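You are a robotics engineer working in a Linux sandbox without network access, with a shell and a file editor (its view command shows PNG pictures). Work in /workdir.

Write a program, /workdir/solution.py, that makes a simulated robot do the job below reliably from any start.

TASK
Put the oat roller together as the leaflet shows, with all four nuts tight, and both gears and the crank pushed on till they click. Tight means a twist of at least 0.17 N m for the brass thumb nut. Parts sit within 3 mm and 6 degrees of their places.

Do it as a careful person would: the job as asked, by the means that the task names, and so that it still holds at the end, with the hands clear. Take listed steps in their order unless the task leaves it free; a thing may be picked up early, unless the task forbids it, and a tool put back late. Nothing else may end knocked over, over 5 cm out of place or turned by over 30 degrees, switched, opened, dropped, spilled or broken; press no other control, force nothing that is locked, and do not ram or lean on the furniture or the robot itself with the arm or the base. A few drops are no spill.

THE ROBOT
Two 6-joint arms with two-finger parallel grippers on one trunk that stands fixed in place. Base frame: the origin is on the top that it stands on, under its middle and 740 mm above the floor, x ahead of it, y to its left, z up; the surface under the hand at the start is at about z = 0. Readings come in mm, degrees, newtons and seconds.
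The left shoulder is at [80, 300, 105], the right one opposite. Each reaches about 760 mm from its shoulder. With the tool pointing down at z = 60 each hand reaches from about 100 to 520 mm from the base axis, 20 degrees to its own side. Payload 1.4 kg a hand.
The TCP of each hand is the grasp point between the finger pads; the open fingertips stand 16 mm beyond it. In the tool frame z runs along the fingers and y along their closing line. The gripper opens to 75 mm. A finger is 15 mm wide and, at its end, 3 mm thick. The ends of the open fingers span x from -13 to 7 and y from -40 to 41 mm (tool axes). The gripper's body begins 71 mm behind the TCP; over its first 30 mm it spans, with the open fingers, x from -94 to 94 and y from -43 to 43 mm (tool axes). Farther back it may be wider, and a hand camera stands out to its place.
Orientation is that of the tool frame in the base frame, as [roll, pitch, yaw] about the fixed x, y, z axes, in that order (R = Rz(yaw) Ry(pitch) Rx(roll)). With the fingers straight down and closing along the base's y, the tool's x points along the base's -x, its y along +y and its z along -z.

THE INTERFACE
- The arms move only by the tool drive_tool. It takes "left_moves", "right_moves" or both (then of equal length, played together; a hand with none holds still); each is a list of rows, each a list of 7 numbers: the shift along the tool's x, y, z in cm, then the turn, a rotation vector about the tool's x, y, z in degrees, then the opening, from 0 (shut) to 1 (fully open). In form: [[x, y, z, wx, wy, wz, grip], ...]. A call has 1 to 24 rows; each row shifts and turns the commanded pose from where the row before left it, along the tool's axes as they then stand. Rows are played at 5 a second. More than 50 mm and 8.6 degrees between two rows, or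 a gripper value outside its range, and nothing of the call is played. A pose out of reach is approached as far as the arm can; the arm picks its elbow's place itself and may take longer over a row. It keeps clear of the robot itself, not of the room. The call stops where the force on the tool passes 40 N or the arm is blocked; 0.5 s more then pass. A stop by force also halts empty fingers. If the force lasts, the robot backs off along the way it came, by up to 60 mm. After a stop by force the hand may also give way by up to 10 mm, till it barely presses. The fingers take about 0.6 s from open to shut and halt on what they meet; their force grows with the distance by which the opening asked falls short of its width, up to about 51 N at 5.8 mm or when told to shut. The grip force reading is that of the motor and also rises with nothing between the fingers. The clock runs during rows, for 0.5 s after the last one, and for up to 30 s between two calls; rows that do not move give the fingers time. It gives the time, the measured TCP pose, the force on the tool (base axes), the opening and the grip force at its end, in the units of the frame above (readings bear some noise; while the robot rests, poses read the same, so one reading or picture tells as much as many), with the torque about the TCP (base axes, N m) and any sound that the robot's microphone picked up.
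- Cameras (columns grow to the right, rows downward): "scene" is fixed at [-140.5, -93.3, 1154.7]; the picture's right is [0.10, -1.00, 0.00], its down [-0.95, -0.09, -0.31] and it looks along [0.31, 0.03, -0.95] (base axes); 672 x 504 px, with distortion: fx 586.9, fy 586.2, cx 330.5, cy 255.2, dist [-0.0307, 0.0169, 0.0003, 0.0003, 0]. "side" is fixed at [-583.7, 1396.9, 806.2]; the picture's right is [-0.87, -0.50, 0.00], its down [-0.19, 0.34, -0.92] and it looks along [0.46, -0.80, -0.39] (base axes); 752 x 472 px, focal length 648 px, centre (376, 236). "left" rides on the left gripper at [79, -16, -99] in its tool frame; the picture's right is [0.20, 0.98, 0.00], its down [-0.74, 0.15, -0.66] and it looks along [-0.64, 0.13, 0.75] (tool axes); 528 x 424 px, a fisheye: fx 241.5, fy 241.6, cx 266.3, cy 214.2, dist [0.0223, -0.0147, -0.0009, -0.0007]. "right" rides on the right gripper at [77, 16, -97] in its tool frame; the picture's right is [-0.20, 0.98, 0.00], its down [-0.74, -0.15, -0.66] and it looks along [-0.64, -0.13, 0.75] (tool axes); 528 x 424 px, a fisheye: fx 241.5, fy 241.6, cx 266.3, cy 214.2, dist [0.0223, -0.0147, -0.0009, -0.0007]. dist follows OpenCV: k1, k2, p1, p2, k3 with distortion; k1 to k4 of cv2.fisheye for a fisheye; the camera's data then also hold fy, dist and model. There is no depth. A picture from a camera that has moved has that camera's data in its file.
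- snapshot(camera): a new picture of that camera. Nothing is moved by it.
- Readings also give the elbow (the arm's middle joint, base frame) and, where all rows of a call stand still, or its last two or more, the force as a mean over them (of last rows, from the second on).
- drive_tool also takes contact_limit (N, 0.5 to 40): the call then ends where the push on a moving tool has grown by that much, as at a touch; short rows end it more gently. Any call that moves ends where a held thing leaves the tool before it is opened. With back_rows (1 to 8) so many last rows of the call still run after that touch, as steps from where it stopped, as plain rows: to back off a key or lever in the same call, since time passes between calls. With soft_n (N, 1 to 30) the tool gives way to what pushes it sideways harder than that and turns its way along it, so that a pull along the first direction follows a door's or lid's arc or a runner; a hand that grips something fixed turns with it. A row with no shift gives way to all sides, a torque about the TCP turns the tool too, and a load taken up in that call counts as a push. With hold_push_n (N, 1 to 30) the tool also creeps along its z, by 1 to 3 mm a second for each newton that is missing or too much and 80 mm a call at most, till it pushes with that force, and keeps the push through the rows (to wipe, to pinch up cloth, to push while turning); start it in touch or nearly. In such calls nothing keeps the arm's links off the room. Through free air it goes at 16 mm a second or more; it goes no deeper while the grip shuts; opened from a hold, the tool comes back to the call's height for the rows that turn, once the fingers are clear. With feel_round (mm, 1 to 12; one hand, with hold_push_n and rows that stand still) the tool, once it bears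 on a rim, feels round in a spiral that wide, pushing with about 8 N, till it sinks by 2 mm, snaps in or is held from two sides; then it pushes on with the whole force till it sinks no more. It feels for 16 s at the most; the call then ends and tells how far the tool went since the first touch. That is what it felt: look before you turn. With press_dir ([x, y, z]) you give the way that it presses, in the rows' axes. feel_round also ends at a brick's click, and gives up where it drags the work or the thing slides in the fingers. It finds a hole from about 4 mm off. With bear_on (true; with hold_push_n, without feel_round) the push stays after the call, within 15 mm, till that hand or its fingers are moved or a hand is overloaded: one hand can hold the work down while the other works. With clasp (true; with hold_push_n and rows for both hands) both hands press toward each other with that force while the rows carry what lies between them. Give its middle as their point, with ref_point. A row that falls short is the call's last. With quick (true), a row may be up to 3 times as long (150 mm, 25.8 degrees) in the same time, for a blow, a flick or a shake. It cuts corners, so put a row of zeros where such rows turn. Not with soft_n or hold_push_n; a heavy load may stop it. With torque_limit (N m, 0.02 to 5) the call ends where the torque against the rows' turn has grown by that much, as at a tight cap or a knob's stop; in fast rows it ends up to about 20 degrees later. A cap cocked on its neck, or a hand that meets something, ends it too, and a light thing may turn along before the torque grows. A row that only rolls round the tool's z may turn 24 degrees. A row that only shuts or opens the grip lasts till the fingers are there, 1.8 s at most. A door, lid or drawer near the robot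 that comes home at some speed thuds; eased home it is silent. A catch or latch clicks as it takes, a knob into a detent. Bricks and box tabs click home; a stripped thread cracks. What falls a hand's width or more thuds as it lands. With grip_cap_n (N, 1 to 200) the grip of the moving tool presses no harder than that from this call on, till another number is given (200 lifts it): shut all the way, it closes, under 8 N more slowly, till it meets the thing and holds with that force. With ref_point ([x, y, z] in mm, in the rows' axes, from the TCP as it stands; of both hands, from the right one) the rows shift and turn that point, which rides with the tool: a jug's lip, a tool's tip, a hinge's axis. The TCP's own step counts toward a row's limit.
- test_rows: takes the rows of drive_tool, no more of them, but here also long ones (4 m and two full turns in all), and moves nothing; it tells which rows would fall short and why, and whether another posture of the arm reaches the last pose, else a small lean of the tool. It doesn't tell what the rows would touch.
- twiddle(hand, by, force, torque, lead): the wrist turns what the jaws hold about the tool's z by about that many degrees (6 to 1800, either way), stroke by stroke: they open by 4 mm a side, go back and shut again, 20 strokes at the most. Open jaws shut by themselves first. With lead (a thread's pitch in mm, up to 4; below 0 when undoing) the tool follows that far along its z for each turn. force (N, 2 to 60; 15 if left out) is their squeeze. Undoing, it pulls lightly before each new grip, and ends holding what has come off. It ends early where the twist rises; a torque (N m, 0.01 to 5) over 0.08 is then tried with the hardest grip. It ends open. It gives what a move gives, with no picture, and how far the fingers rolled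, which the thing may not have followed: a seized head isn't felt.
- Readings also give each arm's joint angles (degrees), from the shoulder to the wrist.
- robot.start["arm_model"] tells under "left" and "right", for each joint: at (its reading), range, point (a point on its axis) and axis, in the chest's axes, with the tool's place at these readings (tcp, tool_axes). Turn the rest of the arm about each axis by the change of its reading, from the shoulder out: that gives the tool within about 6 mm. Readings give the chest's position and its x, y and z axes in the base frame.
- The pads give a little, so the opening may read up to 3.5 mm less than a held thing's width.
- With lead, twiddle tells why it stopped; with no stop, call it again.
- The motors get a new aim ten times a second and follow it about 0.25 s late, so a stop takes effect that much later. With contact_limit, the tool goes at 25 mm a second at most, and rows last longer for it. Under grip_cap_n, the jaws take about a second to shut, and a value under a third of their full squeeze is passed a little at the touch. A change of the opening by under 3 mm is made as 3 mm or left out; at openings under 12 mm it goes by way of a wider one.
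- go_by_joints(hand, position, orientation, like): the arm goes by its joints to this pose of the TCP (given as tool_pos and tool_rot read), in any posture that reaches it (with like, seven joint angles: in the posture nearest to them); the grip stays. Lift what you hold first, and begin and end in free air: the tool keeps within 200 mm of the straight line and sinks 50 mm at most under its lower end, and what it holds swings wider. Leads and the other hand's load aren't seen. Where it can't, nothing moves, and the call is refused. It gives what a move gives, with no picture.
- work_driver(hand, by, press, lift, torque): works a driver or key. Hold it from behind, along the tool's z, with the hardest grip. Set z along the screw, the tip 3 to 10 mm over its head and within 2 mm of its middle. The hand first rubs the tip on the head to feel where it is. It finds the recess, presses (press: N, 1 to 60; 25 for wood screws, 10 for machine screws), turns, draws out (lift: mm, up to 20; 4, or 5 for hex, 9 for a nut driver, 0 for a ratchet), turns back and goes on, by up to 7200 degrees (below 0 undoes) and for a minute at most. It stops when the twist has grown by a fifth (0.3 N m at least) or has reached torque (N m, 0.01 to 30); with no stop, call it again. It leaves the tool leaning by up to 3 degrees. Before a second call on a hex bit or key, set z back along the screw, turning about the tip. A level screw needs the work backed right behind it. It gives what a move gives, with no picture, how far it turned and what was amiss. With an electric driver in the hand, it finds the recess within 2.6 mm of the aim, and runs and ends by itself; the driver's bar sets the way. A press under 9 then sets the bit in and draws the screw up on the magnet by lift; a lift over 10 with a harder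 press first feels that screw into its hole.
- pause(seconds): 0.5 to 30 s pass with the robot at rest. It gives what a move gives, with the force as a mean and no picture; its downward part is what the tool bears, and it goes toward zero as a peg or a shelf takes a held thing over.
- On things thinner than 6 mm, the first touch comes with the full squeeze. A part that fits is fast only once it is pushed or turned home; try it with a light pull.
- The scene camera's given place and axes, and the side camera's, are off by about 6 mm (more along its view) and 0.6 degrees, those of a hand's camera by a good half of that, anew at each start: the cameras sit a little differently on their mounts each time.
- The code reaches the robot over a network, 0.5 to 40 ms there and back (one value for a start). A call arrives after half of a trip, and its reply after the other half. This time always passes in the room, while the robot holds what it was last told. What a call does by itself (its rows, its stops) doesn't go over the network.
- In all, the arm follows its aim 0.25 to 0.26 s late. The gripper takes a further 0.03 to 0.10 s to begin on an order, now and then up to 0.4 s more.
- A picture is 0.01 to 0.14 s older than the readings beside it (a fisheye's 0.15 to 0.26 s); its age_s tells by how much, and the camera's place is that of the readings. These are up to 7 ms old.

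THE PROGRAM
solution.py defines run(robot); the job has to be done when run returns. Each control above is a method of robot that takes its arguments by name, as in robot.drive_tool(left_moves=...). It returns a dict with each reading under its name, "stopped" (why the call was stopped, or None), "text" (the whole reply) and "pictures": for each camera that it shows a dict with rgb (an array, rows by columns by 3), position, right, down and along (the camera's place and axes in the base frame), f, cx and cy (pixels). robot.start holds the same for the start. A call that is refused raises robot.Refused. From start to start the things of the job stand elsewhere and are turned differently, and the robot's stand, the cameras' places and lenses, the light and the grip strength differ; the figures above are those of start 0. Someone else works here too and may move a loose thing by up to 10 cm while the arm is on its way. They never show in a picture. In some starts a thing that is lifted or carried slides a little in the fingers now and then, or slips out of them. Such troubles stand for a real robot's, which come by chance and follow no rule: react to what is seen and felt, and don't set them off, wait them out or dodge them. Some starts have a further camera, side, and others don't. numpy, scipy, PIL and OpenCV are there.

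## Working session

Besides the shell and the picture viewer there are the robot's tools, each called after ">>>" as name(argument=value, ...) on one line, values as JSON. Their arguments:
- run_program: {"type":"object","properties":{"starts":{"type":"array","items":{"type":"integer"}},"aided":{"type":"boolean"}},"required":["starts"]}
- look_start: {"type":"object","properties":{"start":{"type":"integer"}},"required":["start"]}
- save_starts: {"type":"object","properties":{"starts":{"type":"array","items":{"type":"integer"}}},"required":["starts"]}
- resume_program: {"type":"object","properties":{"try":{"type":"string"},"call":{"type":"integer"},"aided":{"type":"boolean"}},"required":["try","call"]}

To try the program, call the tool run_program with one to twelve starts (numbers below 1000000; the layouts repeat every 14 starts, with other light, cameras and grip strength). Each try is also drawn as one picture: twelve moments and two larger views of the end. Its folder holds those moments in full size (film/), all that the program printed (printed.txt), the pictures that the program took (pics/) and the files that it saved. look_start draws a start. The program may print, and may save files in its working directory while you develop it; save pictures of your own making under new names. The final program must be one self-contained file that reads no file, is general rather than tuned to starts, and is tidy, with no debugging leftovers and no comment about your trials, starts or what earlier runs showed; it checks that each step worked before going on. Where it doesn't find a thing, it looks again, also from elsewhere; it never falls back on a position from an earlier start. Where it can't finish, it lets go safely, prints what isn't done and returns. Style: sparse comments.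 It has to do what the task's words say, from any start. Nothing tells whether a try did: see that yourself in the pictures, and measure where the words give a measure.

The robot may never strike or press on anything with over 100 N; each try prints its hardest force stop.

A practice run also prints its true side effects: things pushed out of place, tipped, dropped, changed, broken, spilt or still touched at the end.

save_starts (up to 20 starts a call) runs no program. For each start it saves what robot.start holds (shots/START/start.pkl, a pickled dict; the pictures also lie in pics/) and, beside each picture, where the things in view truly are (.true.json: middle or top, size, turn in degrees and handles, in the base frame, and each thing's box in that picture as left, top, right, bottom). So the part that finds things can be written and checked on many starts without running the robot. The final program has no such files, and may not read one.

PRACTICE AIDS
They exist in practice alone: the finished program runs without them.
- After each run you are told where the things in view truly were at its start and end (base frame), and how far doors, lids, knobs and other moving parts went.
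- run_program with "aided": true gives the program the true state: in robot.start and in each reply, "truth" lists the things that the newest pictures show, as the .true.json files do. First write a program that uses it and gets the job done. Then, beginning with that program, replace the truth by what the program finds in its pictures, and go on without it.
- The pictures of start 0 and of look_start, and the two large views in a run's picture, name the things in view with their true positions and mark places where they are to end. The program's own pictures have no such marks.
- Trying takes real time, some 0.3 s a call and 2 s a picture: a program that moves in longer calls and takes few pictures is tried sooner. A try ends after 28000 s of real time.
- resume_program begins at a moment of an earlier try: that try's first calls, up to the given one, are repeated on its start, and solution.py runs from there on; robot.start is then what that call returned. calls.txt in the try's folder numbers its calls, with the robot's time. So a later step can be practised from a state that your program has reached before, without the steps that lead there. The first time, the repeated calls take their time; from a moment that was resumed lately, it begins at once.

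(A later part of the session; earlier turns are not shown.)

>>> run_program(starts=[118,121,122,123,124,125,127,129,131,132,134,137])

```text
start 118: the program ran to its end; ended at 1826 s after 980 calls; force stops 0; side effects: none; picture: runs/033_start118/film.png
truly, at the start (base frame, mm): oat roller base middle [347.0, -382.0, 62.0], turned 145.0 degrees; side frame middle [396.0, -151.0, 41.0], turned 142.0 degrees; bearing bar middle [50.0, -97.0, 11.0], turned 106.0 degrees; side frame middle [134.0, 136.0, 41.0], turned 122.0 degrees; bearing bar middle [281.0, -95.0, 11.0], turned 38.0 degrees; fluted roller middle [459.0, -535.0, 26.0], turned -152.0 degrees; black roller middle [509.0, -501.0, 26.0], turned -152.0 degrees; oat hopper middle [466.0, -270.0, 38.0], turned -63.0 degrees; hopper lid middle [815.0, -265.0, 17.0], turned -179.0 degrees; flake box middle [370.0, 47.0, 20.0], turned -168.0 degrees; brass gear middle [557.0, -342.0, 6.0], turned 120.0 degrees; white gear middle [695.0, -644.0, 6.0], turned -35.0 degrees; roller crank middle [642.0, -552.0, 11.0], turned 40.0 degrees; brass thumb nut middle [130.0, -52.0, 8.0], turned 90.0 degrees; brass thumb nut middle [287.0, -238.0, 8.0], turned -80.0 degrees; brass thumb nut middle [231.0, 122.0, 8.0], turned 95.0 degrees
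truly, at the end (base frame, mm): oat roller base middle [463.0, -127.0, 62.0], turned -164.0 degrees; side frame middle [419.0, -139.0, 61.0], turned -164.0 degrees; bearing bar middle [501.0, -117.0, 112.0], turned 17.0 degrees; side frame middle [506.0, -114.0, 61.0], turned 16.0 degrees; bearing bar middle [426.0, -138.0, 112.0], turned 16.0 degrees; fluted roller middle [446.0, -115.0, 96.0], turned 106.0 degrees; black roller middle [461.0, -144.0, 96.0], turned 106.0 degrees; oat hopper middle [464.0, -127.0, 150.0], turned 16.0 degrees; hopper lid middle [465.0, -127.0, 198.0], turned -164.0 degrees; flake box middle [460.0, -119.0, 40.0], turned -164.0 degrees; brass gear middle [406.0, -126.0, 96.0], turned 106.0 degrees; white gear middle [415.0, -157.0, 96.0], turned 106.0 degrees; roller crank middle [370.0, -137.0, 69.0], turned -73.0 degrees; brass thumb nut middle [437.0, -178.0, 119.0], turned -21.0 degrees; brass thumb nut middle [413.0, -97.0, 119.0], turned -19.0 degrees; brass thumb nut middle [512.0, -156.0, 119.0], turned -58.0 degrees
The oat roller is put together.

start 121: the program ran to its end; ended at 1751 s after 957 calls; force stops 0; side effects: none; picture: runs/033_start121/film.png
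truly, at the start (base frame, mm): oat roller base middle [326.0, -174.0, 62.0], turned 47.0 degrees; side frame middle [182.0, -135.0, 41.0], turned 143.0 degrees; bearing bar middle [111.0, 118.0, 11.0], turned 112.0 degrees; side frame middle [152.0, 21.0, 41.0], turned 99.0 degrees; bearing bar middle [-33.0, 142.0, 11.0], turned 92.0 degrees; fluted roller middle [496.0, -417.0, 26.0], turned -102.0 degrees; black roller middle [501.0, -357.0, 26.0], turned -102.0 degrees; oat hopper middle [586.0, -119.0, 38.0], turned 56.0 degrees; hopper lid middle [696.0, -259.0, 17.0], turned -120.0 degrees; flake box middle [470.0, -24.0, 20.0], turned 129.0 degrees; brass gear middle [399.0, -307.0, 6.0], turned 88.0 degrees; white gear middle [511.0, -211.0, 6.0], turned 2.0 degrees; roller crank middle [720.0, -446.0, 11.0], turned 10.0 degrees; brass thumb nut middle [348.0, 155.0, 8.0], turned 108.0 degrees; brass thumb nut middle [261.0, 263.0, 8.0], turned 36.0 degrees; brass thumb nut middle [348.0, 57.0, 8.0], turned -180.0 degrees
truly, at the end (base frame, mm): oat roller base middle [370.0, -85.0, 62.0], turned -160.0 degrees; side frame middle [327.0, -100.0, 61.0], turned -160.0 degrees; bearing bar middle [334.0, -98.0, 112.0], turned 20.0 degrees; side frame middle [412.0, -68.0, 61.0], turned 20.0 degrees; bearing bar middle [406.0, -72.0, 112.0], turned 20.0 degrees; fluted roller middle [352.0, -74.0, 96.0], turned 110.0 degrees; black roller middle [369.0, -101.0, 96.0], turned 110.0 degrees; oat hopper middle [370.0, -85.0, 150.0], turned 21.0 degrees; hopper lid middle [371.0, -84.0, 198.0], turned -159.0 degrees; flake box middle [366.0, -77.0, 40.0], turned -160.0 degrees; brass gear middle [314.0, -88.0, 96.0], turned -70.0 degrees; white gear middle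 [324.0, -117.0, 96.0], turned -70.0 degrees; roller crank middle [278.0, -102.0, 69.0], turned -69.0 degrees; brass thumb nut middle [392.0, -32.0, 119.0], turned 28.0 degrees; brass thumb nut middle [421.0, -111.0, 119.0], turned -10.0 degrees; brass thumb nut middle [347.0, -137.0, 119.0], turned 126.0 degrees
Trying again: the white gear does not go in
Trying again: the white gear does not go in
The oat roller is put together.

start 122: the program ran to its end; ended at 1741 s after 944 calls; force stops 1, the hardest at 59 N; side effects: none; picture: runs/033_start122/film.png
truly, at the start (base frame, mm): oat roller base middle [481.0, -222.0, 62.0], turned -42.0 degrees; side frame middle [162.0, -246.0, 41.0], turned 44.0 degrees; bearing bar middle [347.0, -368.0, 11.0], turned -92.0 degrees; side frame middle [169.0, 202.0, 41.0], turned 89.0 degrees; bearing bar middle [328.0, 71.0, 11.0], turned -56.0 degrees; fluted roller middle [607.0, -400.0, 26.0], turned -114.0 degrees; black roller middle [625.0, -342.0, 26.0], turned -114.0 degrees; oat hopper middle [566.0, -74.0, 38.0], turned -57.0 degrees; hopper lid middle [824.0, -309.0, 17.0], turned -35.0 degrees; flake box middle [395.0, -34.0, 20.0], turned 43.0 degrees; brass gear middle [501.0, -407.0, 6.0], turned 44.0 degrees; white gear middle [377.0, -534.0, 6.0], turned -149.0 degrees; roller crank middle [676.0, -565.0, 11.0], turned 46.0 degrees; brass thumb nut middle [227.0, -47.0, 8.0], turned -180.0 degrees; brass thumb nut middle [477.0, 42.0, 8.0], turned -54.0 degrees; brass thumb nut middle [302.0, -296.0, 8.0], turned 174.0 degrees
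truly, at the end (base frame, mm): oat roller base middle [413.0, -82.0, 62.0], turned -159.0 degrees; side frame middle [370.0, -98.0, 61.0], turned -159.0 degrees; bearing bar middle [377.0, -97.0, 112.0], turned 22.0 degrees; side frame middle [454.0, -65.0, 61.0], turned 21.0 degrees; bearing bar middle [448.0, -68.0, 112.0], turned 21.0 degrees; fluted roller middle [395.0, -72.0, 96.0], turned -69.0 degrees; black roller middle [413.0, -98.0, 96.0], turned 112.0 degrees; oat hopper middle [413.0, -82.0, 150.0], turned -158.0 degrees; hopper lid middle [412.0, -82.0, 198.0], turned 22.0 degrees; flake box middle [409.0, -75.0, 40.0], turned -159.0 degrees; brass gear middle [356.0, -87.0, 96.0], turned -69.0 degrees; white gear middle [368.0, -116.0, 96.0], turned 112.0 degrees; roller crank middle [321.0, -101.0, 69.0], turned -67.0 degrees; brass thumb nut middle [361.0, -57.0, 119.0], turned -174.0 degrees; brass thumb nut middle [434.0, -29.0, 119.0], turned -98.0 degrees; brass thumb nut middle [464.0, -107.0, 119.0], turned -139.0 degrees
Trying again: the black roller sticks on its way in
Trying again: the black roller sticks on its way in
The oat roller is put together.

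start 123: the program ran to its end; ended at 1831 s after 961 calls; force stops 0; side effects: none; picture: runs/033_start123/film.png
truly, at the start (base frame, mm): oat roller base middle [288.0, -434.0, 62.0], turned -157.0 degrees; side frame middle [160.0, -213.0, 41.0], turned -40.0 degrees; bearing bar middle [139.0, 52.0, 11.0], turned -107.0 degrees; side frame middle [97.0, -120.0, 41.0], turned -113.0 degrees; bearing bar middle [298.0, -128.0, 11.0], turned -89.0 degrees; fluted roller middle [427.0, -568.0, 26.0], turned -162.0 degrees; black roller middle [482.0, -542.0, 26.0], turned -162.0 degrees; oat hopper middle [694.0, -324.0, 38.0], turned -145.0 degrees; hopper lid middle [764.0, -534.0, 17.0], turned 108.0 degrees; flake box middle [453.0, -271.0, 20.0], turned 108.0 degrees; brass gear middle [532.0, -408.0, 6.0], turned 120.0 degrees; white gear middle [701.0, -676.0, 6.0], turned -70.0 degrees; roller crank middle [552.0, -639.0, 11.0], turned 34.0 degrees; brass thumb nut middle [19.0, 120.0, 8.0], turned -29.0 degrees; brass thumb nut middle [399.0, -20.0, 8.0], turned -35.0 degrees; brass thumb nut middle [292.0, 122.0, 8.0], turned -176.0 degrees
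truly, at the end (base frame, mm): oat roller base middle [392.0, -174.0, 62.0], turned -169.0 degrees; side frame middle [436.0, -165.0, 61.0], turned 11.0 degrees; bearing bar middle [354.0, -182.0, 112.0], turned -169.0 degrees; side frame middle [347.0, -183.0, 61.0], turned -169.0 degrees; bearing bar middle [430.0, -167.0, 112.0], turned -168.0 degrees; fluted roller middle [376.0, -161.0, 96.0], turned 101.0 degrees; black roller middle [389.0, -191.0, 96.0], turned 101.0 degrees; oat hopper middle [392.0, -174.0, 150.0], turned -169.0 degrees; hopper lid middle [393.0, -173.0, 198.0], turned -169.0 degrees; flake box middle [389.0, -166.0, 40.0], turned -169.0 degrees; brass gear middle [336.0, -169.0, 96.0], turned 101.0 degrees; white gear middle [341.0, -200.0, 96.0], turned 101.0 degrees; roller crank middle [298.0, -177.0, 69.0], turned -76.0 degrees; brass thumb nut middle [422.0, -125.0, 119.0], turned -156.0 degrees; brass thumb nut middle [345.0, -140.0, 119.0], turned -73.0 degrees; brass thumb nut middle [438.0, -208.0, 119.0], turned 126.0 degrees
Trying again: the base is not where it was
The oat roller is put together.

start 124: the program ran to its end; ended at 1765 s after 960 calls; force stops 0; side effects: none; picture: runs/033_start124/film.png
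truly, at the start (base frame, mm): oat roller base middle [338.0, -169.0, 62.0], turned -45.0 degrees; side frame middle [171.0, -228.0, 41.0], turned -54.0 degrees; bearing bar middle [-34.0, 127.0, 11.0], turned 62.0 degrees; side frame middle [223.0, -15.0, 41.0], turned -97.0 degrees; bearing bar middle [315.0, 139.0, 11.0], turned 18.0 degrees; fluted roller middle [493.0, -412.0, 26.0], turned -106.0 degrees; black roller middle [502.0, -352.0, 26.0], turned -106.0 degrees; oat hopper middle [295.0, -383.0, 38.0], turned -138.0 degrees; hopper lid middle [767.0, -161.0, 17.0], turned -80.0 degrees; flake box middle [501.0, -120.0, 20.0], turned 25.0 degrees; brass gear middle [789.0, -500.0, 6.0], turned -153.0 degrees; white gear middle [772.0, -384.0, 6.0], turned 108.0 degrees; roller crank middle [619.0, -583.0, 11.0], turned 52.0 degrees; brass thumb nut middle [129.0, 226.0, 8.0], turned -2.0 degrees; brass thumb nut middle [170.0, 116.0, 8.0], turned -143.0 degrees; brass thumb nut middle [421.0, 26.0, 8.0], turned -109.0 degrees
truly, at the end (base frame, mm): oat roller base middle [283.0, 32.0, 62.0], turned -124.0 degrees; side frame middle [308.0, 69.0, 61.0], turned 56.0 degrees; bearing bar middle [304.0, 66.0, 112.0], turned 56.0 degrees; side frame middle [257.0, -5.0, 61.0], turned -124.0 degrees; bearing bar middle [262.0, 0.0, 112.0], turned 56.0 degrees; fluted roller middle [262.0, 31.0, 96.0], turned 145.0 degrees; black roller middle [292.0, 19.0, 96.0], turned 145.0 degrees; oat hopper middle [283.0, 33.0, 150.0], turned -123.0 degrees; hopper lid middle [284.0, 34.0, 198.0], turned -123.0 degrees; flake box middle [276.0, 37.0, 40.0], turned -124.0 degrees; brass gear middle [239.0, -3.0, 96.0], turned 145.0 degrees; white gear middle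 [265.0, -21.0, 96.0], turned -35.0 degrees; roller crank middle [218.0, -35.0, 69.0], turned -34.0 degrees; brass thumb nut middle [270.0, 88.0, 119.0], turned 166.0 degrees; brass thumb nut middle [226.0, 24.0, 119.0], turned 180.0 degrees; brass thumb nut middle [339.0, 41.0, 119.0], turned -104.0 degrees
The oat roller is put together.

start 125: the program ran to its end; ended at 2773 s after 1243 calls; force stops 0; side effects: none; picture: runs/033_start125/film.png
truly, at the start (base frame, mm): oat roller base middle [498.0, -59.0, 62.0], turned 46.0 degrees; side frame middle [263.0, -83.0, 41.0], turned -118.0 degrees; bearing bar middle [269.0, -317.0, 11.0], turned -127.0 degrees; side frame middle [119.0, -17.0, 41.0], turned -48.0 degrees; bearing bar middle [89.0, 105.0, 11.0], turned 144.0 degrees; fluted roller middle [455.0, -325.0, 26.0], turned -118.0 degrees; black roller middle [477.0, -269.0, 26.0], turned -118.0 degrees; oat hopper middle [684.0, -110.0, 38.0], turned 40.0 degrees; hopper lid middle [742.0, -273.0, 17.0], turned 1.0 degrees; flake box middle [389.0, 45.0, 20.0], turned 142.0 degrees; brass gear middle [555.0, -212.0, 6.0], turned 144.0 degrees; white gear middle [323.0, -260.0, 6.0], turned -14.0 degrees; roller crank middle [760.0, -437.0, 11.0], turned 54.0 degrees; brass thumb nut middle [166.0, -163.0, 8.0], turned -11.0 degrees; brass thumb nut middle [188.0, 325.0, 8.0], turned 95.0 degrees; brass thumb nut middle [189.0, 65.0, 8.0], turned 16.0 degrees
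truly, at the end (base frame, mm): oat roller base middle [347.0, 56.0, 62.0], turned -149.0 degrees; side frame middle [308.0, 33.0, 61.0], turned -149.0 degrees; bearing bar middle [381.0, 76.0, 112.0], turned -149.0 degrees; side frame middle [386.0, 80.0, 61.0], turned 31.0 degrees; bearing bar middle [315.0, 36.0, 112.0], turned 31.0 degrees; fluted roller middle [328.0, 63.0, 96.0], turned -59.0 degrees; black roller middle [350.0, 40.0, 96.0], turned 121.0 degrees; oat hopper middle [684.0, -110.0, 38.0], turned 40.0 degrees; hopper lid middle [742.0, -273.0, 17.0], turned 1.0 degrees; flake box middle [342.0, 64.0, 40.0], turned -148.0 degrees; brass gear middle [293.0, 42.0, 96.0], turned -59.0 degrees; white gear middle [309.0, 15.0, 96.0], turned 121.0 degrees; roller crank middle [168.0, 62.0, 12.0], turned -43.0 degrees; brass thumb nut middle [359.0, 113.0, 119.0], turned 22.0 degrees; brass thumb nut middle [402.0, 41.0, 119.0], turned -160.0 degrees; brass thumb nut middle [336.0, 0.0, 119.0], turned 3.0 degrees
Trying again: the box is not where it was
Trying again: the black roller slipped out of the fingers
Trying again: the crank slipped out of the fingers
Trying again: not found: crank
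Trying again: not found: crank
Trying again: not found: crank
Trying again: not found: crank
Trying again: not found: crank
Trying again: not found: crank
Trying again: not found: crank
Trying again: not found: crank
Trying again: not found: crank
Stopped: not found: crank
Not done: a crank is not fitted; a hopper is not fitted; a lid is not fitted

start 127: the program ran to its end; ended at 898 s after 205 calls; force stops 0; side effects: none; picture: runs/033_start127/film.png
truly, at the start (base frame, mm): oat roller base middle [343.0, 227.0, 62.0], turned -125.0 degrees; side frame middle [523.0, 149.0, 41.0], turned -133.0 degrees; bearing bar middle [589.0, 205.0, 11.0], turned 48.0 degrees; side frame middle [653.0, 359.0, 41.0], turned -40.0 degrees; bearing bar middle [304.0, 498.0, 11.0], turned 7.0 degrees; fluted roller middle [112.0, 68.0, 26.0], turned 131.0 degrees; black roller middle [157.0, 27.0, 26.0], turned 131.0 degrees; oat hopper middle [334.0, -85.0, 38.0], turned 122.0 degrees; hopper lid middle [215.0, -257.0, 17.0], turned -114.0 degrees; flake box middle [454.0, 33.0, 20.0], turned 172.0 degrees; brass gear middle [51.0, 91.0, 6.0], turned -161.0 degrees; white gear middle [-56.0, -104.0, 6.0], turned 1.0 degrees; roller crank middle [51.0, -141.0, 11.0], turned -37.0 degrees; brass thumb nut middle [585.0, 423.0, 8.0], turned 36.0 degrees; brass thumb nut middle [681.0, 239.0, 8.0], turned -45.0 degrees; brass thumb nut middle [387.0, 394.0, 8.0], turned 23.0 degrees
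truly, at the end (base frame, mm): oat roller base middle [343.0, 227.0, 62.0], turned -125.0 degrees; side frame middle [523.0, 149.0, 41.0], turned -133.0 degrees; bearing bar middle [589.0, 205.0, 11.0], turned 48.0 degrees; side frame middle [653.0, 359.0, 41.0], turned -40.0 degrees; bearing bar middle [304.0, 498.0, 11.0], turned 7.0 degrees; fluted roller middle [112.0, 68.0, 26.0], turned 131.0 degrees; black roller middle [157.0, 27.0, 26.0], turned 131.0 degrees; oat hopper middle [334.0, -85.0, 38.0], turned 122.0 degrees; hopper lid middle [215.0, -257.0, 17.0], turned -114.0 degrees; flake box middle [454.0, 33.0, 20.0], turned 172.0 degrees; brass gear middle [51.0, 91.0, 6.0], turned -161.0 degrees; white gear middle [-56.0, -104.0, 6.0], turned 1.0 degrees; roller crank middle [51.0, -141.0, 11.0], turned -37.0 degrees; brass thumb nut middle [585.0, 423.0, 8.0], turned 36.0 degrees; brass thumb nut middle [681.0, 239.0, 8.0], turned -45.0 degrees; brass thumb nut middle [387.0, 394.0, 8.0], turned 23.0 degrees
Trying again: not found: bar
Trying again: not found: bar
Trying again: not found: bar
Trying again: not found: bar
Trying again: not found: bar
Trying again: not found: bar
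Stopped: not found: bar
Not done: a frame is not fitted; a frame is not fitted; a box is not fitted; a fluted roller is not fitted; a black roller is not fitted; a bar is not fitted; a bar is not fitted; a nut is not fitted; a nut is not fitted; a nut is not fitted; a nut is not fitted; a white gear is not fitted; a brass gear is not fitted; a crank is not fitted; a hopper is not fitted; a lid is not fitted

start 129: the program ran to its end; ended at 1840 s after 940 calls; force stops 0; side effects: none; picture: runs/033_start129/film.png
truly, at the start (base frame, mm): oat roller base middle [371.0, -335.0, 62.0], turned 164.0 degrees; side frame middle [186.0, -350.0, 41.0], turned 126.0 degrees; bearing bar middle [456.0, 66.0, 11.0], turned 79.0 degrees; side frame middle [130.0, -116.0, 41.0], turned -37.0 degrees; bearing bar middle [298.0, -109.0, 11.0], turned -16.0 degrees; fluted roller middle [251.0, -536.0, 26.0], turned 168.0 degrees; black roller middle [311.0, -542.0, 26.0], turned 168.0 degrees; oat hopper middle [421.0, -506.0, 38.0], turned 13.0 degrees; hopper lid middle [600.0, -564.0, 17.0], turned -8.0 degrees; flake box middle [440.0, -118.0, 20.0], turned 157.0 degrees; brass gear middle [102.0, -506.0, 6.0], turned 124.0 degrees; white gear middle [424.0, -619.0, 6.0], turned -175.0 degrees; roller crank middle [338.0, -805.0, 11.0], turned -13.0 degrees; brass thumb nut middle [330.0, 28.0, 8.0], turned 180.0 degrees; brass thumb nut middle [151.0, -253.0, 8.0], turned -53.0 degrees; brass thumb nut middle [337.0, 144.0, 8.0], turned -15.0 degrees
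truly, at the end (base frame, mm): oat roller base middle [390.0, -60.0, 62.0], turned -174.0 degrees; side frame middle [345.0, -64.0, 61.0], turned -174.0 degrees; bearing bar middle [429.0, -55.0, 112.0], turned 6.0 degrees; side frame middle [435.0, -54.0, 61.0], turned 6.0 degrees; bearing bar middle [353.0, -64.0, 112.0], turned -174.0 degrees; fluted roller middle [376.0, -45.0, 96.0], turned 96.0 degrees; black roller middle [386.0, -76.0, 96.0], turned 96.0 degrees; oat hopper middle [390.0, -60.0, 150.0], turned 6.0 degrees; hopper lid middle [390.0, -59.0, 198.0], turned 7.0 degrees; flake box middle [389.0, -52.0, 40.0], turned -174.0 degrees; brass gear middle [335.0, -50.0, 96.0], turned -84.0 degrees; white gear middle [338.0, -81.0, 96.0], turned -84.0 degrees; roller crank middle [297.0, -53.0, 69.0], turned 94.0 degrees; brass thumb nut middle [347.0, -22.0, 119.0], turned -174.0 degrees; brass thumb nut middle [425.0, -14.0, 119.0], turned -145.0 degrees; brass thumb nut middle [433.0, -97.0, 119.0], turned 83.0 degrees
Trying again: the bar slipped out of the fingers
Trying again: the nut slipped out of the fingers
The oat roller is put together.

start 131: the program ran to its end; ended at 2111 s after 1140 calls; force stops 0; side effects: none; picture: runs/033_start131/film.png
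truly, at the start (base frame, mm): oat roller base middle [322.0, -45.0, 62.0], turned -84.0 degrees; side frame middle [128.0, -88.0, 41.0], turned -92.0 degrees; bearing bar middle [193.0, 460.0, 11.0], turned 100.0 degrees; side frame middle [495.0, 232.0, 41.0], turned -171.0 degrees; bearing bar middle [375.0, 371.0, 11.0], turned 146.0 degrees; fluted roller middle [283.0, -274.0, 26.0], turned -146.0 degrees; black roller middle [329.0, -235.0, 26.0], turned -146.0 degrees; oat hopper middle [513.0, -103.0, 38.0], turned 162.0 degrees; hopper lid middle [477.0, -357.0, 17.0], turned -170.0 degrees; flake box middle [328.0, 190.0, 20.0], turned -1.0 degrees; brass gear middle [95.0, -161.0, 6.0], turned 26.0 degrees; white gear middle [309.0, -497.0, 6.0], turned 122.0 degrees; roller crank middle [173.0, -416.0, 11.0], turned 16.0 degrees; brass thumb nut middle [254.0, 171.0, 8.0], turned -136.0 degrees; brass thumb nut middle [129.0, 36.0, 8.0], turned 114.0 degrees; brass thumb nut middle [518.0, 418.0, 8.0], turned -179.0 degrees
truly, at the end (base frame, mm): oat roller base middle [272.0, 13.0, 62.0], turned -127.0 degrees; side frame middle [245.0, -23.0, 61.0], turned -127.0 degrees; bearing bar middle [295.0, 45.0, 112.0], turned 53.0 degrees; side frame middle [299.0, 49.0, 61.0], turned 53.0 degrees; bearing bar middle [250.0, -18.0, 112.0], turned 53.0 degrees; fluted roller middle [251.0, 12.0, 96.0], turned -37.0 degrees; black roller middle [281.0, -1.0, 96.0], turned 143.0 degrees; oat hopper middle [513.0, -103.0, 38.0], turned 162.0 degrees; hopper lid middle [477.0, -357.0, 17.0], turned -170.0 degrees; flake box middle [266.0, 19.0, 40.0], turned -127.0 degrees; brass gear middle [415.0, 165.0, 6.0], turned -152.0 degrees; white gear middle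 [252.0, -39.0, 96.0], turned -37.0 degrees; roller crank middle [173.0, -416.0, 11.0], turned 16.0 degrees; brass thumb nut middle [215.0, 7.0, 119.0], turned 167.0 degrees; brass thumb nut middle [262.0, 69.0, 119.0], turned 126.0 degrees; brass thumb nut middle [283.0, -44.0, 119.0], turned 91.0 degrees
Trying again: the brass gear cannot be brought to its place
Trying again: the brass gear cannot be brought to its place
Trying again: the brass gear cannot be brought to its place
Trying again: the brass gear cannot be brought to its place
Trying again: the brass gear cannot be brought to its place
Trying again: the brass gear cannot be brought to its place
Trying again: the brass gear cannot be brought to its place
Trying again: the brass gear cannot be brought to its place
Trying again: the brass gear cannot be brought to its place
Trying again: the brass gear cannot be brought to its place
Stopped: the brass gear cannot be brought to its place
Not done: a brass gear is not fitted; a crank is not fitted; a hopper is not fitted; a lid is not fitted

start 132: the program ran to its end; ended at 373 s after 179 calls; force stops 0; side effects: none; picture: runs/033_start132/film.png
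truly, at the start (base frame, mm): oat roller base middle [347.0, -382.0, 62.0], turned 145.0 degrees; side frame middle [396.0, -151.0, 41.0], turned 142.0 degrees; bearing bar middle [50.0, -97.0, 11.0], turned 106.0 degrees; side frame middle [134.0, 136.0, 41.0], turned 122.0 degrees; bearing bar middle [281.0, -95.0, 11.0], turned 38.0 degrees; fluted roller middle [459.0, -535.0, 26.0], turned -152.0 degrees; black roller middle [509.0, -501.0, 26.0], turned -152.0 degrees; oat hopper middle [466.0, -270.0, 38.0], turned -63.0 degrees; hopper lid middle [815.0, -265.0, 17.0], turned -179.0 degrees; flake box middle [370.0, 47.0, 20.0], turned -168.0 degrees; brass gear middle [557.0, -342.0, 6.0], turned 120.0 degrees; white gear middle [695.0, -644.0, 6.0], turned -35.0 degrees; roller crank middle [642.0, -552.0, 11.0], turned 40.0 degrees; brass thumb nut middle [130.0, -52.0, 8.0], turned 90.0 degrees; brass thumb nut middle [287.0, -238.0, 8.0], turned -80.0 degrees; brass thumb nut middle [231.0, 122.0, 8.0], turned 95.0 degrees
truly, at the end (base frame, mm): oat roller base middle [451.0, -142.0, 62.0], turned 179.0 degrees; side frame middle [296.0, 143.0, 41.0], turned 162.0 degrees; bearing bar middle [50.0, -97.0, 11.0], turned 106.0 degrees; side frame middle [405.0, -141.0, 61.0], turned 179.0 degrees; bearing bar middle [281.0, -95.0, 11.0], turned 38.0 degrees; fluted roller middle [459.0, -535.0, 26.0], turned -152.0 degrees; black roller middle [509.0, -501.0, 26.0], turned -152.0 degrees; oat hopper middle [201.0, 22.0, 38.0], turned 57.0 degrees; hopper lid middle [815.0, -265.0, 17.0], turned -179.0 degrees; flake box middle [370.0, 47.0, 20.0], turned -168.0 degrees; brass gear middle [557.0, -342.0, 6.0], turned 120.0 degrees; white gear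 middle [695.0, -644.0, 6.0], turned -35.0 degrees; roller crank middle [642.0, -552.0, 11.0], turned 40.0 degrees; brass thumb nut middle [130.0, -52.0, 8.0], turned 90.0 degrees; brass thumb nut middle [287.0, -238.0, 8.0], turned -80.0 degrees; brass thumb nut middle [231.0, 122.0, 8.0], turned 95.0 degrees
Trying again: the base is not where it was
Trying again: the frame cannot be brought to its place
Trying again: the frame cannot be brought to its place
Trying again: the frame cannot be brought to its place
Trying again: the frame cannot be brought to its place
Trying again: the frame cannot be brought to its place
Trying again: the frame cannot be brought to its place
Trying again: the frame cannot be brought to its place
Trying again: the frame cannot be brought to its place
Trying again: the frame cannot be brought to its place
Trying again: the frame cannot be brought to its place
Stopped: the frame cannot be brought to its place
Not done: a frame is not fitted; a box is not fitted; a fluted roller is not fitted; a black roller is not fitted; a bar is not fitted; a bar is not fitted; a nut is not fitted; a nut is not fitted; a nut is not fitted; a nut is not fitted; a white gear is not fitted; a brass gear is not fitted; a crank is not fitted; a hopper is not fitted; a lid is not fitted

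start 134: the program ran to its end; ended at 1902 s after 1031 calls; force stops 0; side effects: none; picture: runs/033_start134/film.png
truly, at the start (base frame, mm): oat roller base middle [239.0, -421.0, 62.0], turned 168.0 degrees; side frame middle [372.0, -182.0, 41.0], turned -29.0 degrees; bearing bar middle [163.0, 77.0, 11.0], turned -17.0 degrees; side frame middle [149.0, -104.0, 41.0], turned -29.0 degrees; bearing bar middle [92.0, -44.0, 11.0], turned -20.0 degrees; fluted roller middle [408.0, -536.0, 26.0], turned -155.0 degrees; black roller middle [459.0, -504.0, 26.0], turned -155.0 degrees; oat hopper middle [543.0, -381.0, 38.0], turned -31.0 degrees; hopper lid middle [664.0, -296.0, 17.0], turned -108.0 degrees; flake box middle [292.0, -3.0, 20.0], turned 162.0 degrees; brass gear middle [776.0, -459.0, 6.0], turned -163.0 degrees; white gear middle [721.0, -414.0, 6.0], turned 162.0 degrees; roller crank middle [693.0, -569.0, 11.0], turned 33.0 degrees; brass thumb nut middle [189.0, -164.0, 8.0], turned 86.0 degrees; brass thumb nut middle [53.0, 60.0, 8.0], turned 52.0 degrees; brass thumb nut middle [303.0, -122.0, 8.0], turned 143.0 degrees
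truly, at the end (base frame, mm): oat roller base middle [359.0, -76.0, 62.0], turned -169.0 degrees; side frame middle [315.0, -84.0, 61.0], turned -169.0 degrees; bearing bar middle [399.0, -69.0, 112.0], turned 11.0 degrees; side frame middle [403.0, -67.0, 61.0], turned 11.0 degrees; bearing bar middle [322.0, -84.0, 112.0], turned -169.0 degrees; fluted roller middle [343.0, -63.0, 96.0], turned 101.0 degrees; black roller middle [356.0, -92.0, 96.0], turned 101.0 degrees; oat hopper middle [361.0, -76.0, 150.0], turned 11.0 degrees; hopper lid middle [361.0, -76.0, 198.0], turned 12.0 degrees; flake box middle [358.0, -68.0, 40.0], turned -169.0 degrees; brass gear middle [303.0, -71.0, 96.0], turned -78.0 degrees; white gear middle [309.0, -102.0, 96.0], turned -79.0 degrees; roller crank middle [266.0, -78.0, 69.0], turned 99.0 degrees; brass thumb nut middle [313.0, -42.0, 119.0], turned 82.0 degrees; brass thumb nut middle [406.0, -110.0, 119.0], turned 118.0 degrees; brass thumb nut middle [329.0, -125.0, 119.0], turned 89.0 degrees
Trying again: the box cannot be put in place as it is held
The oat roller is put together.

start 137: the program ran to its end; ended at 522 s after 256 calls; force stops 0; side effects: none; picture: runs/033_start137/film.png
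truly, at the start (base frame, mm): oat roller base middle [288.0, -434.0, 62.0], turned -157.0 degrees; side frame middle [160.0, -213.0, 41.0], turned -40.0 degrees; bearing bar middle [139.0, 52.0, 11.0], turned -107.0 degrees; side frame middle [97.0, -120.0, 41.0], turned -113.0 degrees; bearing bar middle [298.0, -128.0, 11.0], turned -89.0 degrees; fluted roller middle [427.0, -568.0, 26.0], turned -162.0 degrees; black roller middle [482.0, -542.0, 26.0], turned -162.0 degrees; oat hopper middle [694.0, -324.0, 38.0], turned -145.0 degrees; hopper lid middle [764.0, -534.0, 17.0], turned 108.0 degrees; flake box middle [453.0, -271.0, 20.0], turned 108.0 degrees; brass gear middle [532.0, -408.0, 6.0], turned 120.0 degrees; white gear middle [701.0, -676.0, 6.0], turned -70.0 degrees; roller crank middle [552.0, -639.0, 11.0], turned 34.0 degrees; brass thumb nut middle [19.0, 120.0, 8.0], turned -29.0 degrees; brass thumb nut middle [399.0, -20.0, 8.0], turned -35.0 degrees; brass thumb nut middle [292.0, 122.0, 8.0], turned -176.0 degrees
truly, at the end (base frame, mm): oat roller base middle [402.0, -160.0, 62.0], turned -172.0 degrees; side frame middle [447.0, -153.0, 61.0], turned 9.0 degrees; bearing bar middle [139.0, 52.0, 11.0], turned -107.0 degrees; side frame middle [355.0, -166.0, 61.0], turned -172.0 degrees; bearing bar middle [295.0, 20.0, 11.0], turned -69.0 degrees; fluted roller middle [427.0, -568.0, 26.0], turned -162.0 degrees; black roller middle [482.0, -542.0, 26.0], turned -162.0 degrees; oat hopper middle [694.0, -324.0, 38.0], turned -145.0 degrees; hopper lid middle [764.0, -534.0, 17.0], turned 108.0 degrees; flake box middle [398.0, -152.0, 40.0], turned -172.0 degrees; brass gear middle [532.0, -408.0, 6.0], turned 120.0 degrees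; white gear middle [701.0, -676.0, 6.0], turned -70.0 degrees; roller crank middle [552.0, -639.0, 11.0], turned 34.0 degrees; brass thumb nut middle [19.0, 120.0, 8.0], turned -29.0 degrees; brass thumb nut middle [399.0, -20.0, 8.0], turned -35.0 degrees; brass thumb nut middle [292.0, 122.0, 8.0], turned -176.0 degrees
Trying again: a place cannot be looked at
Trying again: a place cannot be looked at
Trying again: a place cannot be looked at
Trying again: a place cannot be looked at
Trying again: a place cannot be looked at
Trying again: a place cannot be looked at
Trying again: a place cannot be looked at
Trying again: a place cannot be looked at
Trying again: a place cannot be looked at
Trying again: a place cannot be looked at
Stopped: a place cannot be looked at
Not done: a box is not fitted; a fluted roller is not fitted; a black roller is not fitted; a bar is not fitted; a bar is not fitted; a nut is not fitted; a nut is not fitted; a nut is not fitted; a nut is not fitted; a white gear is not fitted; a brass gear is not fitted; a crank is not fitted; a hopper is not fitted; a lid is not fitted
```

```bash
cd /workdir; for s in 118 121 122 123 124 129 134; do echo "$s snaps $(grep -c 'heard: snap' runs/033_start$s/log.txt) $(grep -h 'heard' runs/033_start$s/log.txt | grep -v snap | cut -c1-80 | tr '\n' ' ')"; done; echo; grep -v "  look" runs/033_start137/log.txt | tail -50 | cut -c1-200
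```

```text
118 snaps 3 
121 snaps 3 
122 snaps 3 
123 snaps 3 
124 snaps 3 
129 snaps 3 525 2122    ! ['heard: thud', 'stopped in row 7 (right hand): the held thing lef 
134 snaps 3 

216 1002 CARRY box 0.6 tool z [-0.01 -0.   -1.  ]
219 1019 in hand [ 0.4 -0.6  0.1  0.2 -0.1 -0.4] 0.6760639491268691 F [-1.54 -0.09 -0.53] [-0.04 -0.01  0.  ]
225 1033   scene bas86 lid90 hop79 fra61 fra72 cra75 flu62 bla77 box-- cra78 bar93 bar93 whi83 bra89 nut92 nut89 nut93 nut89
225 1033 FETCH box [2.1] [1.4, 1.4, 1.6]
225 1033 PICK box left [300. 270.  -0.] tool z [ 0.5   0.4  -0.77] x [-0.6  -0.47 -0.64] centre [  0.  -74.5  23. ] cost 1.03 2.08 6
232 1049 settle [ 0.25  0.24 -0.19]
233 1051 closed 18.8 for 18.8 rel [-0.  -0.3  0.1 -0.1  0.   0.4]
235 1056 in hand [-1.  -0.4 -0.4 -0.1 -0.3  0.4] 0.7914912668223275 F [-0.53 -0.62 -1.82] [-0.03  0.01 -0.01]
235 1056 CARRY box 0.3 tool z [ 0.11 -0.64 -0.76]
238 1071 in hand [-1.1 -0.7 -0.2 -0.5 -0.3  1.3] 0.8011433478046133 F [-1.43  1.2  -0.6 ] [ 0.05 -0.04  0.  ]
240 1076 in hand [-0.9 -0.8 -0.2 -0.8 -0.2  1.7] 0.7950871895574192 F [ 2.36 -1.85  0.38] [0.05 0.03 0.01]
242 1080 settle [-0.11 -0.12 -0.65]
243 1084 bite [0. 0.] left 77.4 of 82.0 F [-0.49  0.56 -0.18] [0.09 0.04 0.  ] off [ 0.   0.1 -0.1  0.3 -0.  77.4] None
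244 1092 slide 0 F [-0.69  0.76 -0.32] [0.09 0.01 0.04] off [ 0.2  0.2 -0.1  0.6  0.3  3.2] None
248 1101 starts [0.85 0.82 0.81 0.8 ]
248 1101 MISFIT box 0.8168974803646492 [0.4 2.4 0.8 0.9] [-0.8 -0.2 -0.4  2.3  0.6  0.4]
248 1101 TROUBLE Trouble('a place cannot be looked at') 
249 1105 TROUBLE Trouble('a place cannot be looked at') 
250 1107 TROUBLE Trouble('a place cannot be looked at') 
251 1110 TROUBLE Trouble('a place cannot be looked at') 
252 1112 TROUBLE Trouble('a place cannot be looked at') 
253 1114 TROUBLE Trouble('a place cannot be looked at') 
254 1117 TROUBLE Trouble('a place cannot be looked at') 
255 1120 TROUBLE Trouble('a place cannot be looked at') 
255 1120 TROUBLE Trouble('a place cannot be looked at') 
255 1121 TROUBLE Trouble('a place cannot be looked at') 
255 1121 STEP FAILED Traceback (most recent call last):
  File "solution.py", line 3291, in run
    job.assemble()
    ~~~~~~~~~~~~^^
  File "solution.py", line 3267, in assemble
    self.persist(self.fit, kind, tries=10)
    ~~~~~~~~~~~~^^^^^^^^^^^^^^^^^^^^^^^^^^
  File "solution.py", line 3217, in persist
    step(*arguments)
    ~~~~^^^^^^^^^^^^
  File "solution.py", line 3208, in fit
    self.finish(thing, arm)
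    ~~~~~~~~~~~^^^^^^^^^^^^
  File "solution.py", line 3059, in finish
    if not self.check(thing, arm):
           ~~~~~~~~~~^^^^^^^^^^^^
  File "solution.py", line 3042, in check
    arm, thing.rel = arm or self.vantage(thing.middle, 170, shun), before
                            ~~~~~~~~~~~~^^^^^^^^^^^^^^^^^^^^^^^^^
  File "solution.py", line 1949, in vantage
    raise Trouble('a place cannot be looked at')
<run_path>.Trouble: a place cannot be looked at

256 1127 END ['a box is not fitted', 'a fluted roller is not fitted', 'a black roller is not fitted', 'a bar is not fitted', 'a bar is not fitted', 'a nut is not fitted', 'a nut is not fitted', 'a nut
```

```bash
cd /workdir; grep -v "  look" runs/033_start132/log.txt | grep -v HINDR | cut -c1-200 | sed -n 1,200p | tail -75
```

```text
128 660 ROUTE 11.7 [63] from [ 459.91 -173.21 -173.64] to [ 437.39 -136.41 -179.49] 10.7 7.3 []
128 665 PICK base right [ 460. -173.   -0.] tool z [ 0.46 -0.2  -0.87] x [-0.79  0.35 -0.5 ] centre [ 39. -42. 100.] cost 0.3 1.89 6
133 679 settle [-0.04 -0.37  0.46]
135 688 lift 5.7 [0.64 4.96 2.71] [  2.37  -4.4  -19.12] [-0.07  0.17 -0.03] 1.1
136 693 hauled 5.7 [ 7.59 -0.52  2.27] [  1.63  -9.12 -19.65] [ 0.    0.01 -0.04] 1.9 None
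140 705 after [ 444.75 -138.39  179.08] [ 446.49 -141.69  179.23] 0.7987927484048363 planned [ 438.22 -136.84 -179.44] stud [ 39. -42.] step [ 13.82 -42.83]
141 706   scene bas77 lid95 hop73 fra85 fra93 cra70 flu72 bla85 box73 cra77 bar78 bar-- whi87 bra93 nut-- nut88 nut92 nut90
141 707 ROUTE 10.8 [] from [ 446.36 -142.01  179.17] to [ 446.36 -142.01  179.17] 10.8 7.3 []
141 707 STEP OK bring_base [] clock 314.9
141 707 CHECKPOINT frame call 141
142 710   scene bas78 lid95 hop73 fra85 fra93 cra71 flu71 bla84 box74 cra78 bar77 bar-- whi88 bra93 nut-- nut88 nut91 nut90
142 711 FETCH frame [3.1] [1.5, 1.8, 2.2]
142 711 PICK frame right [132. 132.   0.] tool z [ 0.62  0.39 -0.68] x [-0.58 -0.36 -0.73] centre [  0. -26.  66.] cost 1.6 3.13 6
148 725 settle [0.32 0.11 0.42]
149 729 closed 15.9 for 15.8 rel [ 0.1 -0.  -0.1 -0.5 -0.1 -0. ]
151 737 in hand [ 0.  -0.4 -0.1  0.2  0.1 -0.1] 0.873953811228647 F [ 0.16  0.32 -4.93] [ 0.07 -0.05  0.01]
151 737 CARRY frame 1.1 tool z [ 0.01  0.74 -0.68]
153 755 in hand [-0.  -0.1 -0.1  0.4  0.2  0.4] 0.8772004800408243 F [-0.14  0.24 -3.05] [ 0.09 -0.03 -0.02]
155 763 in hand [ 0.  -0.1 -0.1  0.4  0.2  0.5] 0.8320805255110755 F [ 2.1  -0.43 -1.79] [ 0.09  0.01 -0.02]
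156 768 settle [-0.01 -0.13  0.46]
157 776 bite [0. 0.] left 98.2 of 104.0 F [ 4.84 -0.31  2.44] [ 0.07  0.   -0.01] off [ 0.1 -0.2 -0.   0.4 -0.3 98.2] None
158 793 slide 0 F [ 1.02 -0.05 -2.14] [ 0.08  0.03 -0.02] off [-0.  -0.1  0.   0.8 -0.3  1.8] None
160 801 slide 0 F [ 1.69 -0.43  2.37] [-0.37  0.2   0.04] off [-0.1  0.2 -0.1  0.9 -1.1  1.1] None
163 808 starts [0.82 0.79 0.79 0.79]
163 808 MISFIT frame 0.7901925313067661 [0.7 0.7 0.1 0.4] [ 0.1 -0.1 -0.4  0.6 -0.2  0.7]
163 808 MISFIT frame 0.7901925313067661 [0.7 0.7 0.1 0.4] [ 0.1 -0.1 -0.4  0.6 -0.2  0.7]
163 808 MISFIT frame 0.7901925313067661 [0.7 0.7 0.1 0.4] [ 0.1 -0.1 -0.4  0.6 -0.2  0.7]
164 810 STEP OK fit ['frame'] clock 352.9
165 811   scene bas78 lid95 hop74 fra-- fra92 cra70 flu70 bla85 box81 cra78 bar73 bar82 whi88 bra94 nut-- nut86 nut-- nut88
165 811 FETCH frame [] []
165 811 TROUBLE Trouble('the frame cannot be brought to its place') 
167 815   scene bas88 lid95 hop74 fra52 fra92 cra71 flu70 bla84 box80 cra77 bar75 bar82 whi88 bra93 nut52 nut86 nut-- nut88
167 815 FETCH frame [] []
167 815 TROUBLE Trouble('the frame cannot be brought to its place') 
169 819   scene bas89 lid96 hop73 fra53 fra92 cra69 flu72 bla85 box82 cra77 bar76 bar83 whi88 bra94 nut59 nut86 nut-- nut88
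169 819 FETCH frame [] []
169 819 TROUBLE Trouble('the frame cannot be brought to its place') 
171 823   scene bas91 lid95 hop74 fra58 fra91 cra70 flu72 bla85 box82 cra77 bar75 bar83 whi87 bra-- nut57 nut86 nut-- nut88
171 823 FETCH frame [] []
171 823 TROUBLE Trouble('the frame cannot be brought to its place') 
173 827   scene bas91 lid95 hop74 fra58 fra92 cra70 flu72 bla86 box82 cra77 bar75 bar82 whi88 bra-- nut59 nut86 nut-- nut90
173 827 FETCH frame [] []
173 827 TROUBLE Trouble('the frame cannot be brought to its place') 
174 830   scene bas91 lid95 hop74 fra58 fra92 cra70 flu72 bla86 box82 cra77 bar76 bar83 whi88 bra-- nut58 nut87 nut-- nut89
174 830 FETCH frame [] []
174 830 TROUBLE Trouble('the frame cannot be brought to its place') 
175 834   scene bas91 lid95 hop74 fra59 fra92 cra70 flu71 bla84 box82 cra78 bar75 bar83 whi88 bra-- nut59 nut86 nut-- nut89
175 834 FETCH frame [] []
175 834 TROUBLE Trouble('the frame cannot be brought to its place') 
176 838   scene bas92 lid95 hop74 fra59 fra92 cra69 flu72 bla86 box82 cra77 bar76 bar83 whi88 bra-- nut59 nut87 nut-- nut89
176 838 FETCH frame [] []
176 838 TROUBLE Trouble('the frame cannot be brought to its place') 
177 841   scene bas92 lid95 hop73 fra58 fra91 cra70 flu72 bla84 box83 cra77 bar75 bar83 whi88 bra-- nut58 nut87 nut-- nut89
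177 841 FETCH frame [] []
177 841 TROUBLE Trouble('the frame cannot be brought to its place') 
178 843   scene bas92 lid95 hop74 fra57 fra92 cra70 flu72 bla84 box82 cra77 bar76 bar83 whi88 bra-- nut60 nut86 nut-- nut88
178 843 FETCH frame [] []
178 843 TROUBLE Trouble('the frame cannot be brought to its place') 
178 843 STEP FAILED 7, in assemble
    self.persist(self.fit, kind, tries=10)
    ~~~~~~~~~~~~^^^^^^^^^^^^^^^^^^^^^^^^^^
  File "solution.py", line 3217, in persist
    step(*arguments)
    ~~~~^^^^^^^^^^^^
  File "solution.py", line 3207, in fit
    thing, arm = next(((t, None) for t in self.world.of(kind) if t.seat and not t.done), None) or self.mount(kind)
                                                                                                  ~~~~~~~~~~^^^^^^
  File "solution.py", line 2973, in mount
    arm, seat = self.fetch(kind, [s for s in SEATS[kind] if not any(np.allclose(s.goal[:3, 3], p) for p in taken)])
                ~~~~~~~~~~^^^^^^^^^^^^^^^^^^^^^^^^^^^^^^^^^^^^^^^^^^^^^^^^^^^^^^^^^^^^^^^^^^^^^^^^^^^^^^^^^^^^^^^^^
  File "solution.py", line 2969, in fetch
    raise Trouble('the %s cannot be brought to its place' % kind)
<run_path>.Trouble: the frame cannot be brought to its place

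179 848 END ['a frame is not fitted', 'a box is not fitted', 'a fluted roller is not fitted', 'a black roller is not fitted', 'a bar is not fitted', 'a bar is not fitted', 'a nut is not fitted', 'a nu
```

```bash
cd /workdir; grep -v "  look" runs/033_start131/log.txt | grep -E "ROUTE|HINDR|FETCH|STEP|TROUBLE|MAKE|RELAY|CHECKP" | cut -c1-180 | awk 'NR<45 || /gear/' | head -90; ls runs/033_start131/*.pkl runs/033_start132/*.pkl
```

```text
18 240 STEP OK survey [] clock 73.5
19 266 ROUTE 8.9 [56] from [319.89 -42.3  -84.06] to [ 263.48   17.31 -123.58] 7.9 5.9 []
19 285 HINDRANCE black roller [ 263.48   17.31 -123.58] [2.  2.1 2.2]
19 286 HINDRANCE box [ 263.48   17.31 -123.58] [1.3 1.4 1.5]
19 287 HINDRANCE white gear [ 263.48   17.31 -123.58] [3.  4.1]
19 288 HINDRANCE brass gear [ 263.48   17.31 -123.58] [3.2 5.2]
19 289 HINDRANCE crank [ 263.48   17.31 -123.58] [3.4 4.2 4.4]
35 356 ROUTE 7.2 [32] from [ 269.01   14.59 -126.67] to [ 319.09  -63.64 -161.48] 6.2 5.9 []
35 366 HINDRANCE black roller [ 319.09  -63.64 -161.48] [1.7 1.7 1.9]
35 366 HINDRANCE box [ 319.09  -63.64 -161.48] [1.3 1.3 1.4]
35 367 HINDRANCE white gear [ 319.09  -63.64 -161.48] [3.3 3.8 4.6]
35 368 HINDRANCE brass gear [ 319.09  -63.64 -161.48] [2.7 2.9 4.8]
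35 370 HINDRANCE crank [ 319.09  -63.64 -161.48] [5.1 6.9 7.7]
35 372 ROUTE 8.0 [] from [ 269.01   14.59 -126.67] to [ 269.01   14.59 -126.67] 8.0 5.9 []
35 372 STEP OK bring_base [] clock 116.8
35 372 CHECKPOINT frame call 35
36 380 FETCH frame [2.1, 2.3] [0.7, 0.7, 0.9]
67 484 STEP OK fit ['frame'] clock 174.5
68 486 FETCH frame [] [0.7, 0.9, 1.0]
68 486 RELAY frame [495. 236.  41.] 8 8 [275. 359.]
86 539 FETCH frame [1.8] [0.7, 0.9, 1.0]
114 640 STEP OK fit ['frame'] clock 247.6
114 640 CHECKPOINT box call 114
115 642 FETCH box [] [1.3, 1.4, 1.5]
115 643 RELAY box [326. 194.  20.] 8 5 [298. 257.]
134 687 FETCH box [1.9] [1.3, 1.4, 1.5]
156 750 STEP OK fit ['box'] clock 314.7
163 768 STEP OK push_in ['box'] clock 326.4
163 768 CHECKPOINT fluted call 163
164 771 FETCH fluted roller [1.9, 2.2] [0.5, 0.5, 0.6]
183 827 STEP OK fit ['fluted roller'] clock 357.1
183 827 CHECKPOINT black call 183
184 842 FETCH black roller [3.7] [1.9, 2.0, 2.2]
206 906 STEP OK fit ['black roller'] clock 402.2
217 945 STEP OK close_up ['frame'] clock 424.6
228 989 STEP OK close_up ['frame'] clock 450.8
228 989 CHECKPOINT bar call 228
229 991 FETCH bar [1.9, 2.0, 2.1] [0.7, 0.7, 0.8]
256 1055 STEP OK fit ['bar'] clock 491.9
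257 1056 FETCH bar [2.2] [0.8, 0.9, 0.9]
281 1114 STEP OK fit ['bar'] clock 527.2
291 1168 STEP OK close_up ['bar'] clock 549.8
291 1168 CHECKPOINT nut call 291
292 1172 FETCH nut [1.4, 1.4, 1.4] [0.7, 0.7, 0.7]
549 2546 FETCH white gear [4.0] [3.1, 3.5, 4.1]
579 2661 STEP OK fit ['white gear'] clock 1135.4
580 2662 FETCH brass gear [] [4.4]
580 2664 RELAY brass gear [  91. -160.    6.] 16 1 None
580 2665 RELAY brass gear [  91. -160.    6.] 16 0 [ 388. -144.]
600 2715 FETCH brass gear [] [4.4]
600 2717 RELAY brass gear [ 388. -143.    6.] 10 1 None
600 2717 RELAY brass gear [ 388. -143.    6.] 10 0 [ 316. -456.]
616 2765 FETCH brass gear [] [3.5, 4.4]
616 2782 RELAY brass gear [ 316. -456.    6.] 8 2 None
616 2783 RELAY brass gear [ 316. -456.    6.] 8 0 [ 388. -168.]
634 2842 FETCH brass gear [] [3.5, 4.4]
634 2857 RELAY brass gear [ 389. -169.    6.] 10 2 None
634 2857 TROUBLE Trouble('the brass gear cannot be brought to its place') 
636 2873 FETCH brass gear [] [3.5, 4.4]
636 2886 RELAY brass gear [ 389. -169.    6.] 10 2 None
636 2887 RELAY brass gear [ 389. -169.    6.] 10 0 [ 292. -480.]
653 2954 FETCH brass gear [] [3.5, 4.4]
653 2968 RELAY brass gear [ 293. -481.    6.] 8 2 None
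653 2968 RELAY brass gear [ 293. -481.    6.] 8 0 [ 388. -144.]
672 3019 FETCH brass gear [] [3.6, 4.4]
672 3035 RELAY brass gear [ 389. -145.    6.] 10 2 None
672 3036 RELAY brass gear [ 389. -145.    6.] 10 0 [ 292. -408.]
688 3092 FETCH brass gear [] [3.7, 4.4]
688 3107 RELAY brass gear [ 293. -408.    6.] 8 2 None
688 3107 TROUBLE Trouble('the brass gear cannot be brought to its place') 
690 3124 FETCH brass gear [] [3.7, 4.4]
690 3138 RELAY brass gear [ 293. -408.    6.] 8 2 None
690 3139 RELAY brass gear [ 293. -408.    6.] 8 0 [ 388. -168.]
707 3200 FETCH brass gear [] [3.7, 4.4]
707 3212 RELAY brass gear [ 387. -168.    6.] 10 2 None
707 3213 RELAY brass gear [ 387. -168.    6.] 10 0 [484.  48.]
726 3267 FETCH brass gear [] [3.8, 4.4]
726 3281 RELAY brass gear [486.  48.   6.] 9 2 None
726 3281 RELAY brass gear [486.  48.   6.] 9 0 [340. 216.]
745 3346 FETCH brass gear [] [4.4]
745 3347 RELAY brass gear [340. 216.   6.] 10 1 None
745 3347 TROUBLE Trouble('the brass gear cannot be brought to its place') 
747 3353 FETCH brass gear [] [4.4]
747 3354 RELAY brass gear [340. 216.   6.] 10 1 None
747 3355 RELAY brass gear [340. 216.   6.] 10 0 [124. 144.]
767 3399 FETCH brass gear [] [4.4]
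767 3400 RELAY brass gear [126. 143.   6.] 16 1 None
767 3402 RELAY brass gear [126. 143.   6.] 16 0 [292. 240.]
783 3443 FETCH brass gear [] [4.4]
783 3444 RELAY brass gear [292. 240.   6.] 10 1 None
runs/033_start131/ck_bar.pkl
runs/033_start131/ck_black.pkl
runs/033_start131/ck_box.pkl
runs/033_start131/ck_brass.pkl
runs/033_start131/ck_fluted.pkl
runs/033_start131/ck_frame.pkl
runs/033_start131/ck_nut.pkl
runs/033_start131/ck_white.pkl
runs/033_start132/ck_frame.pkl
```

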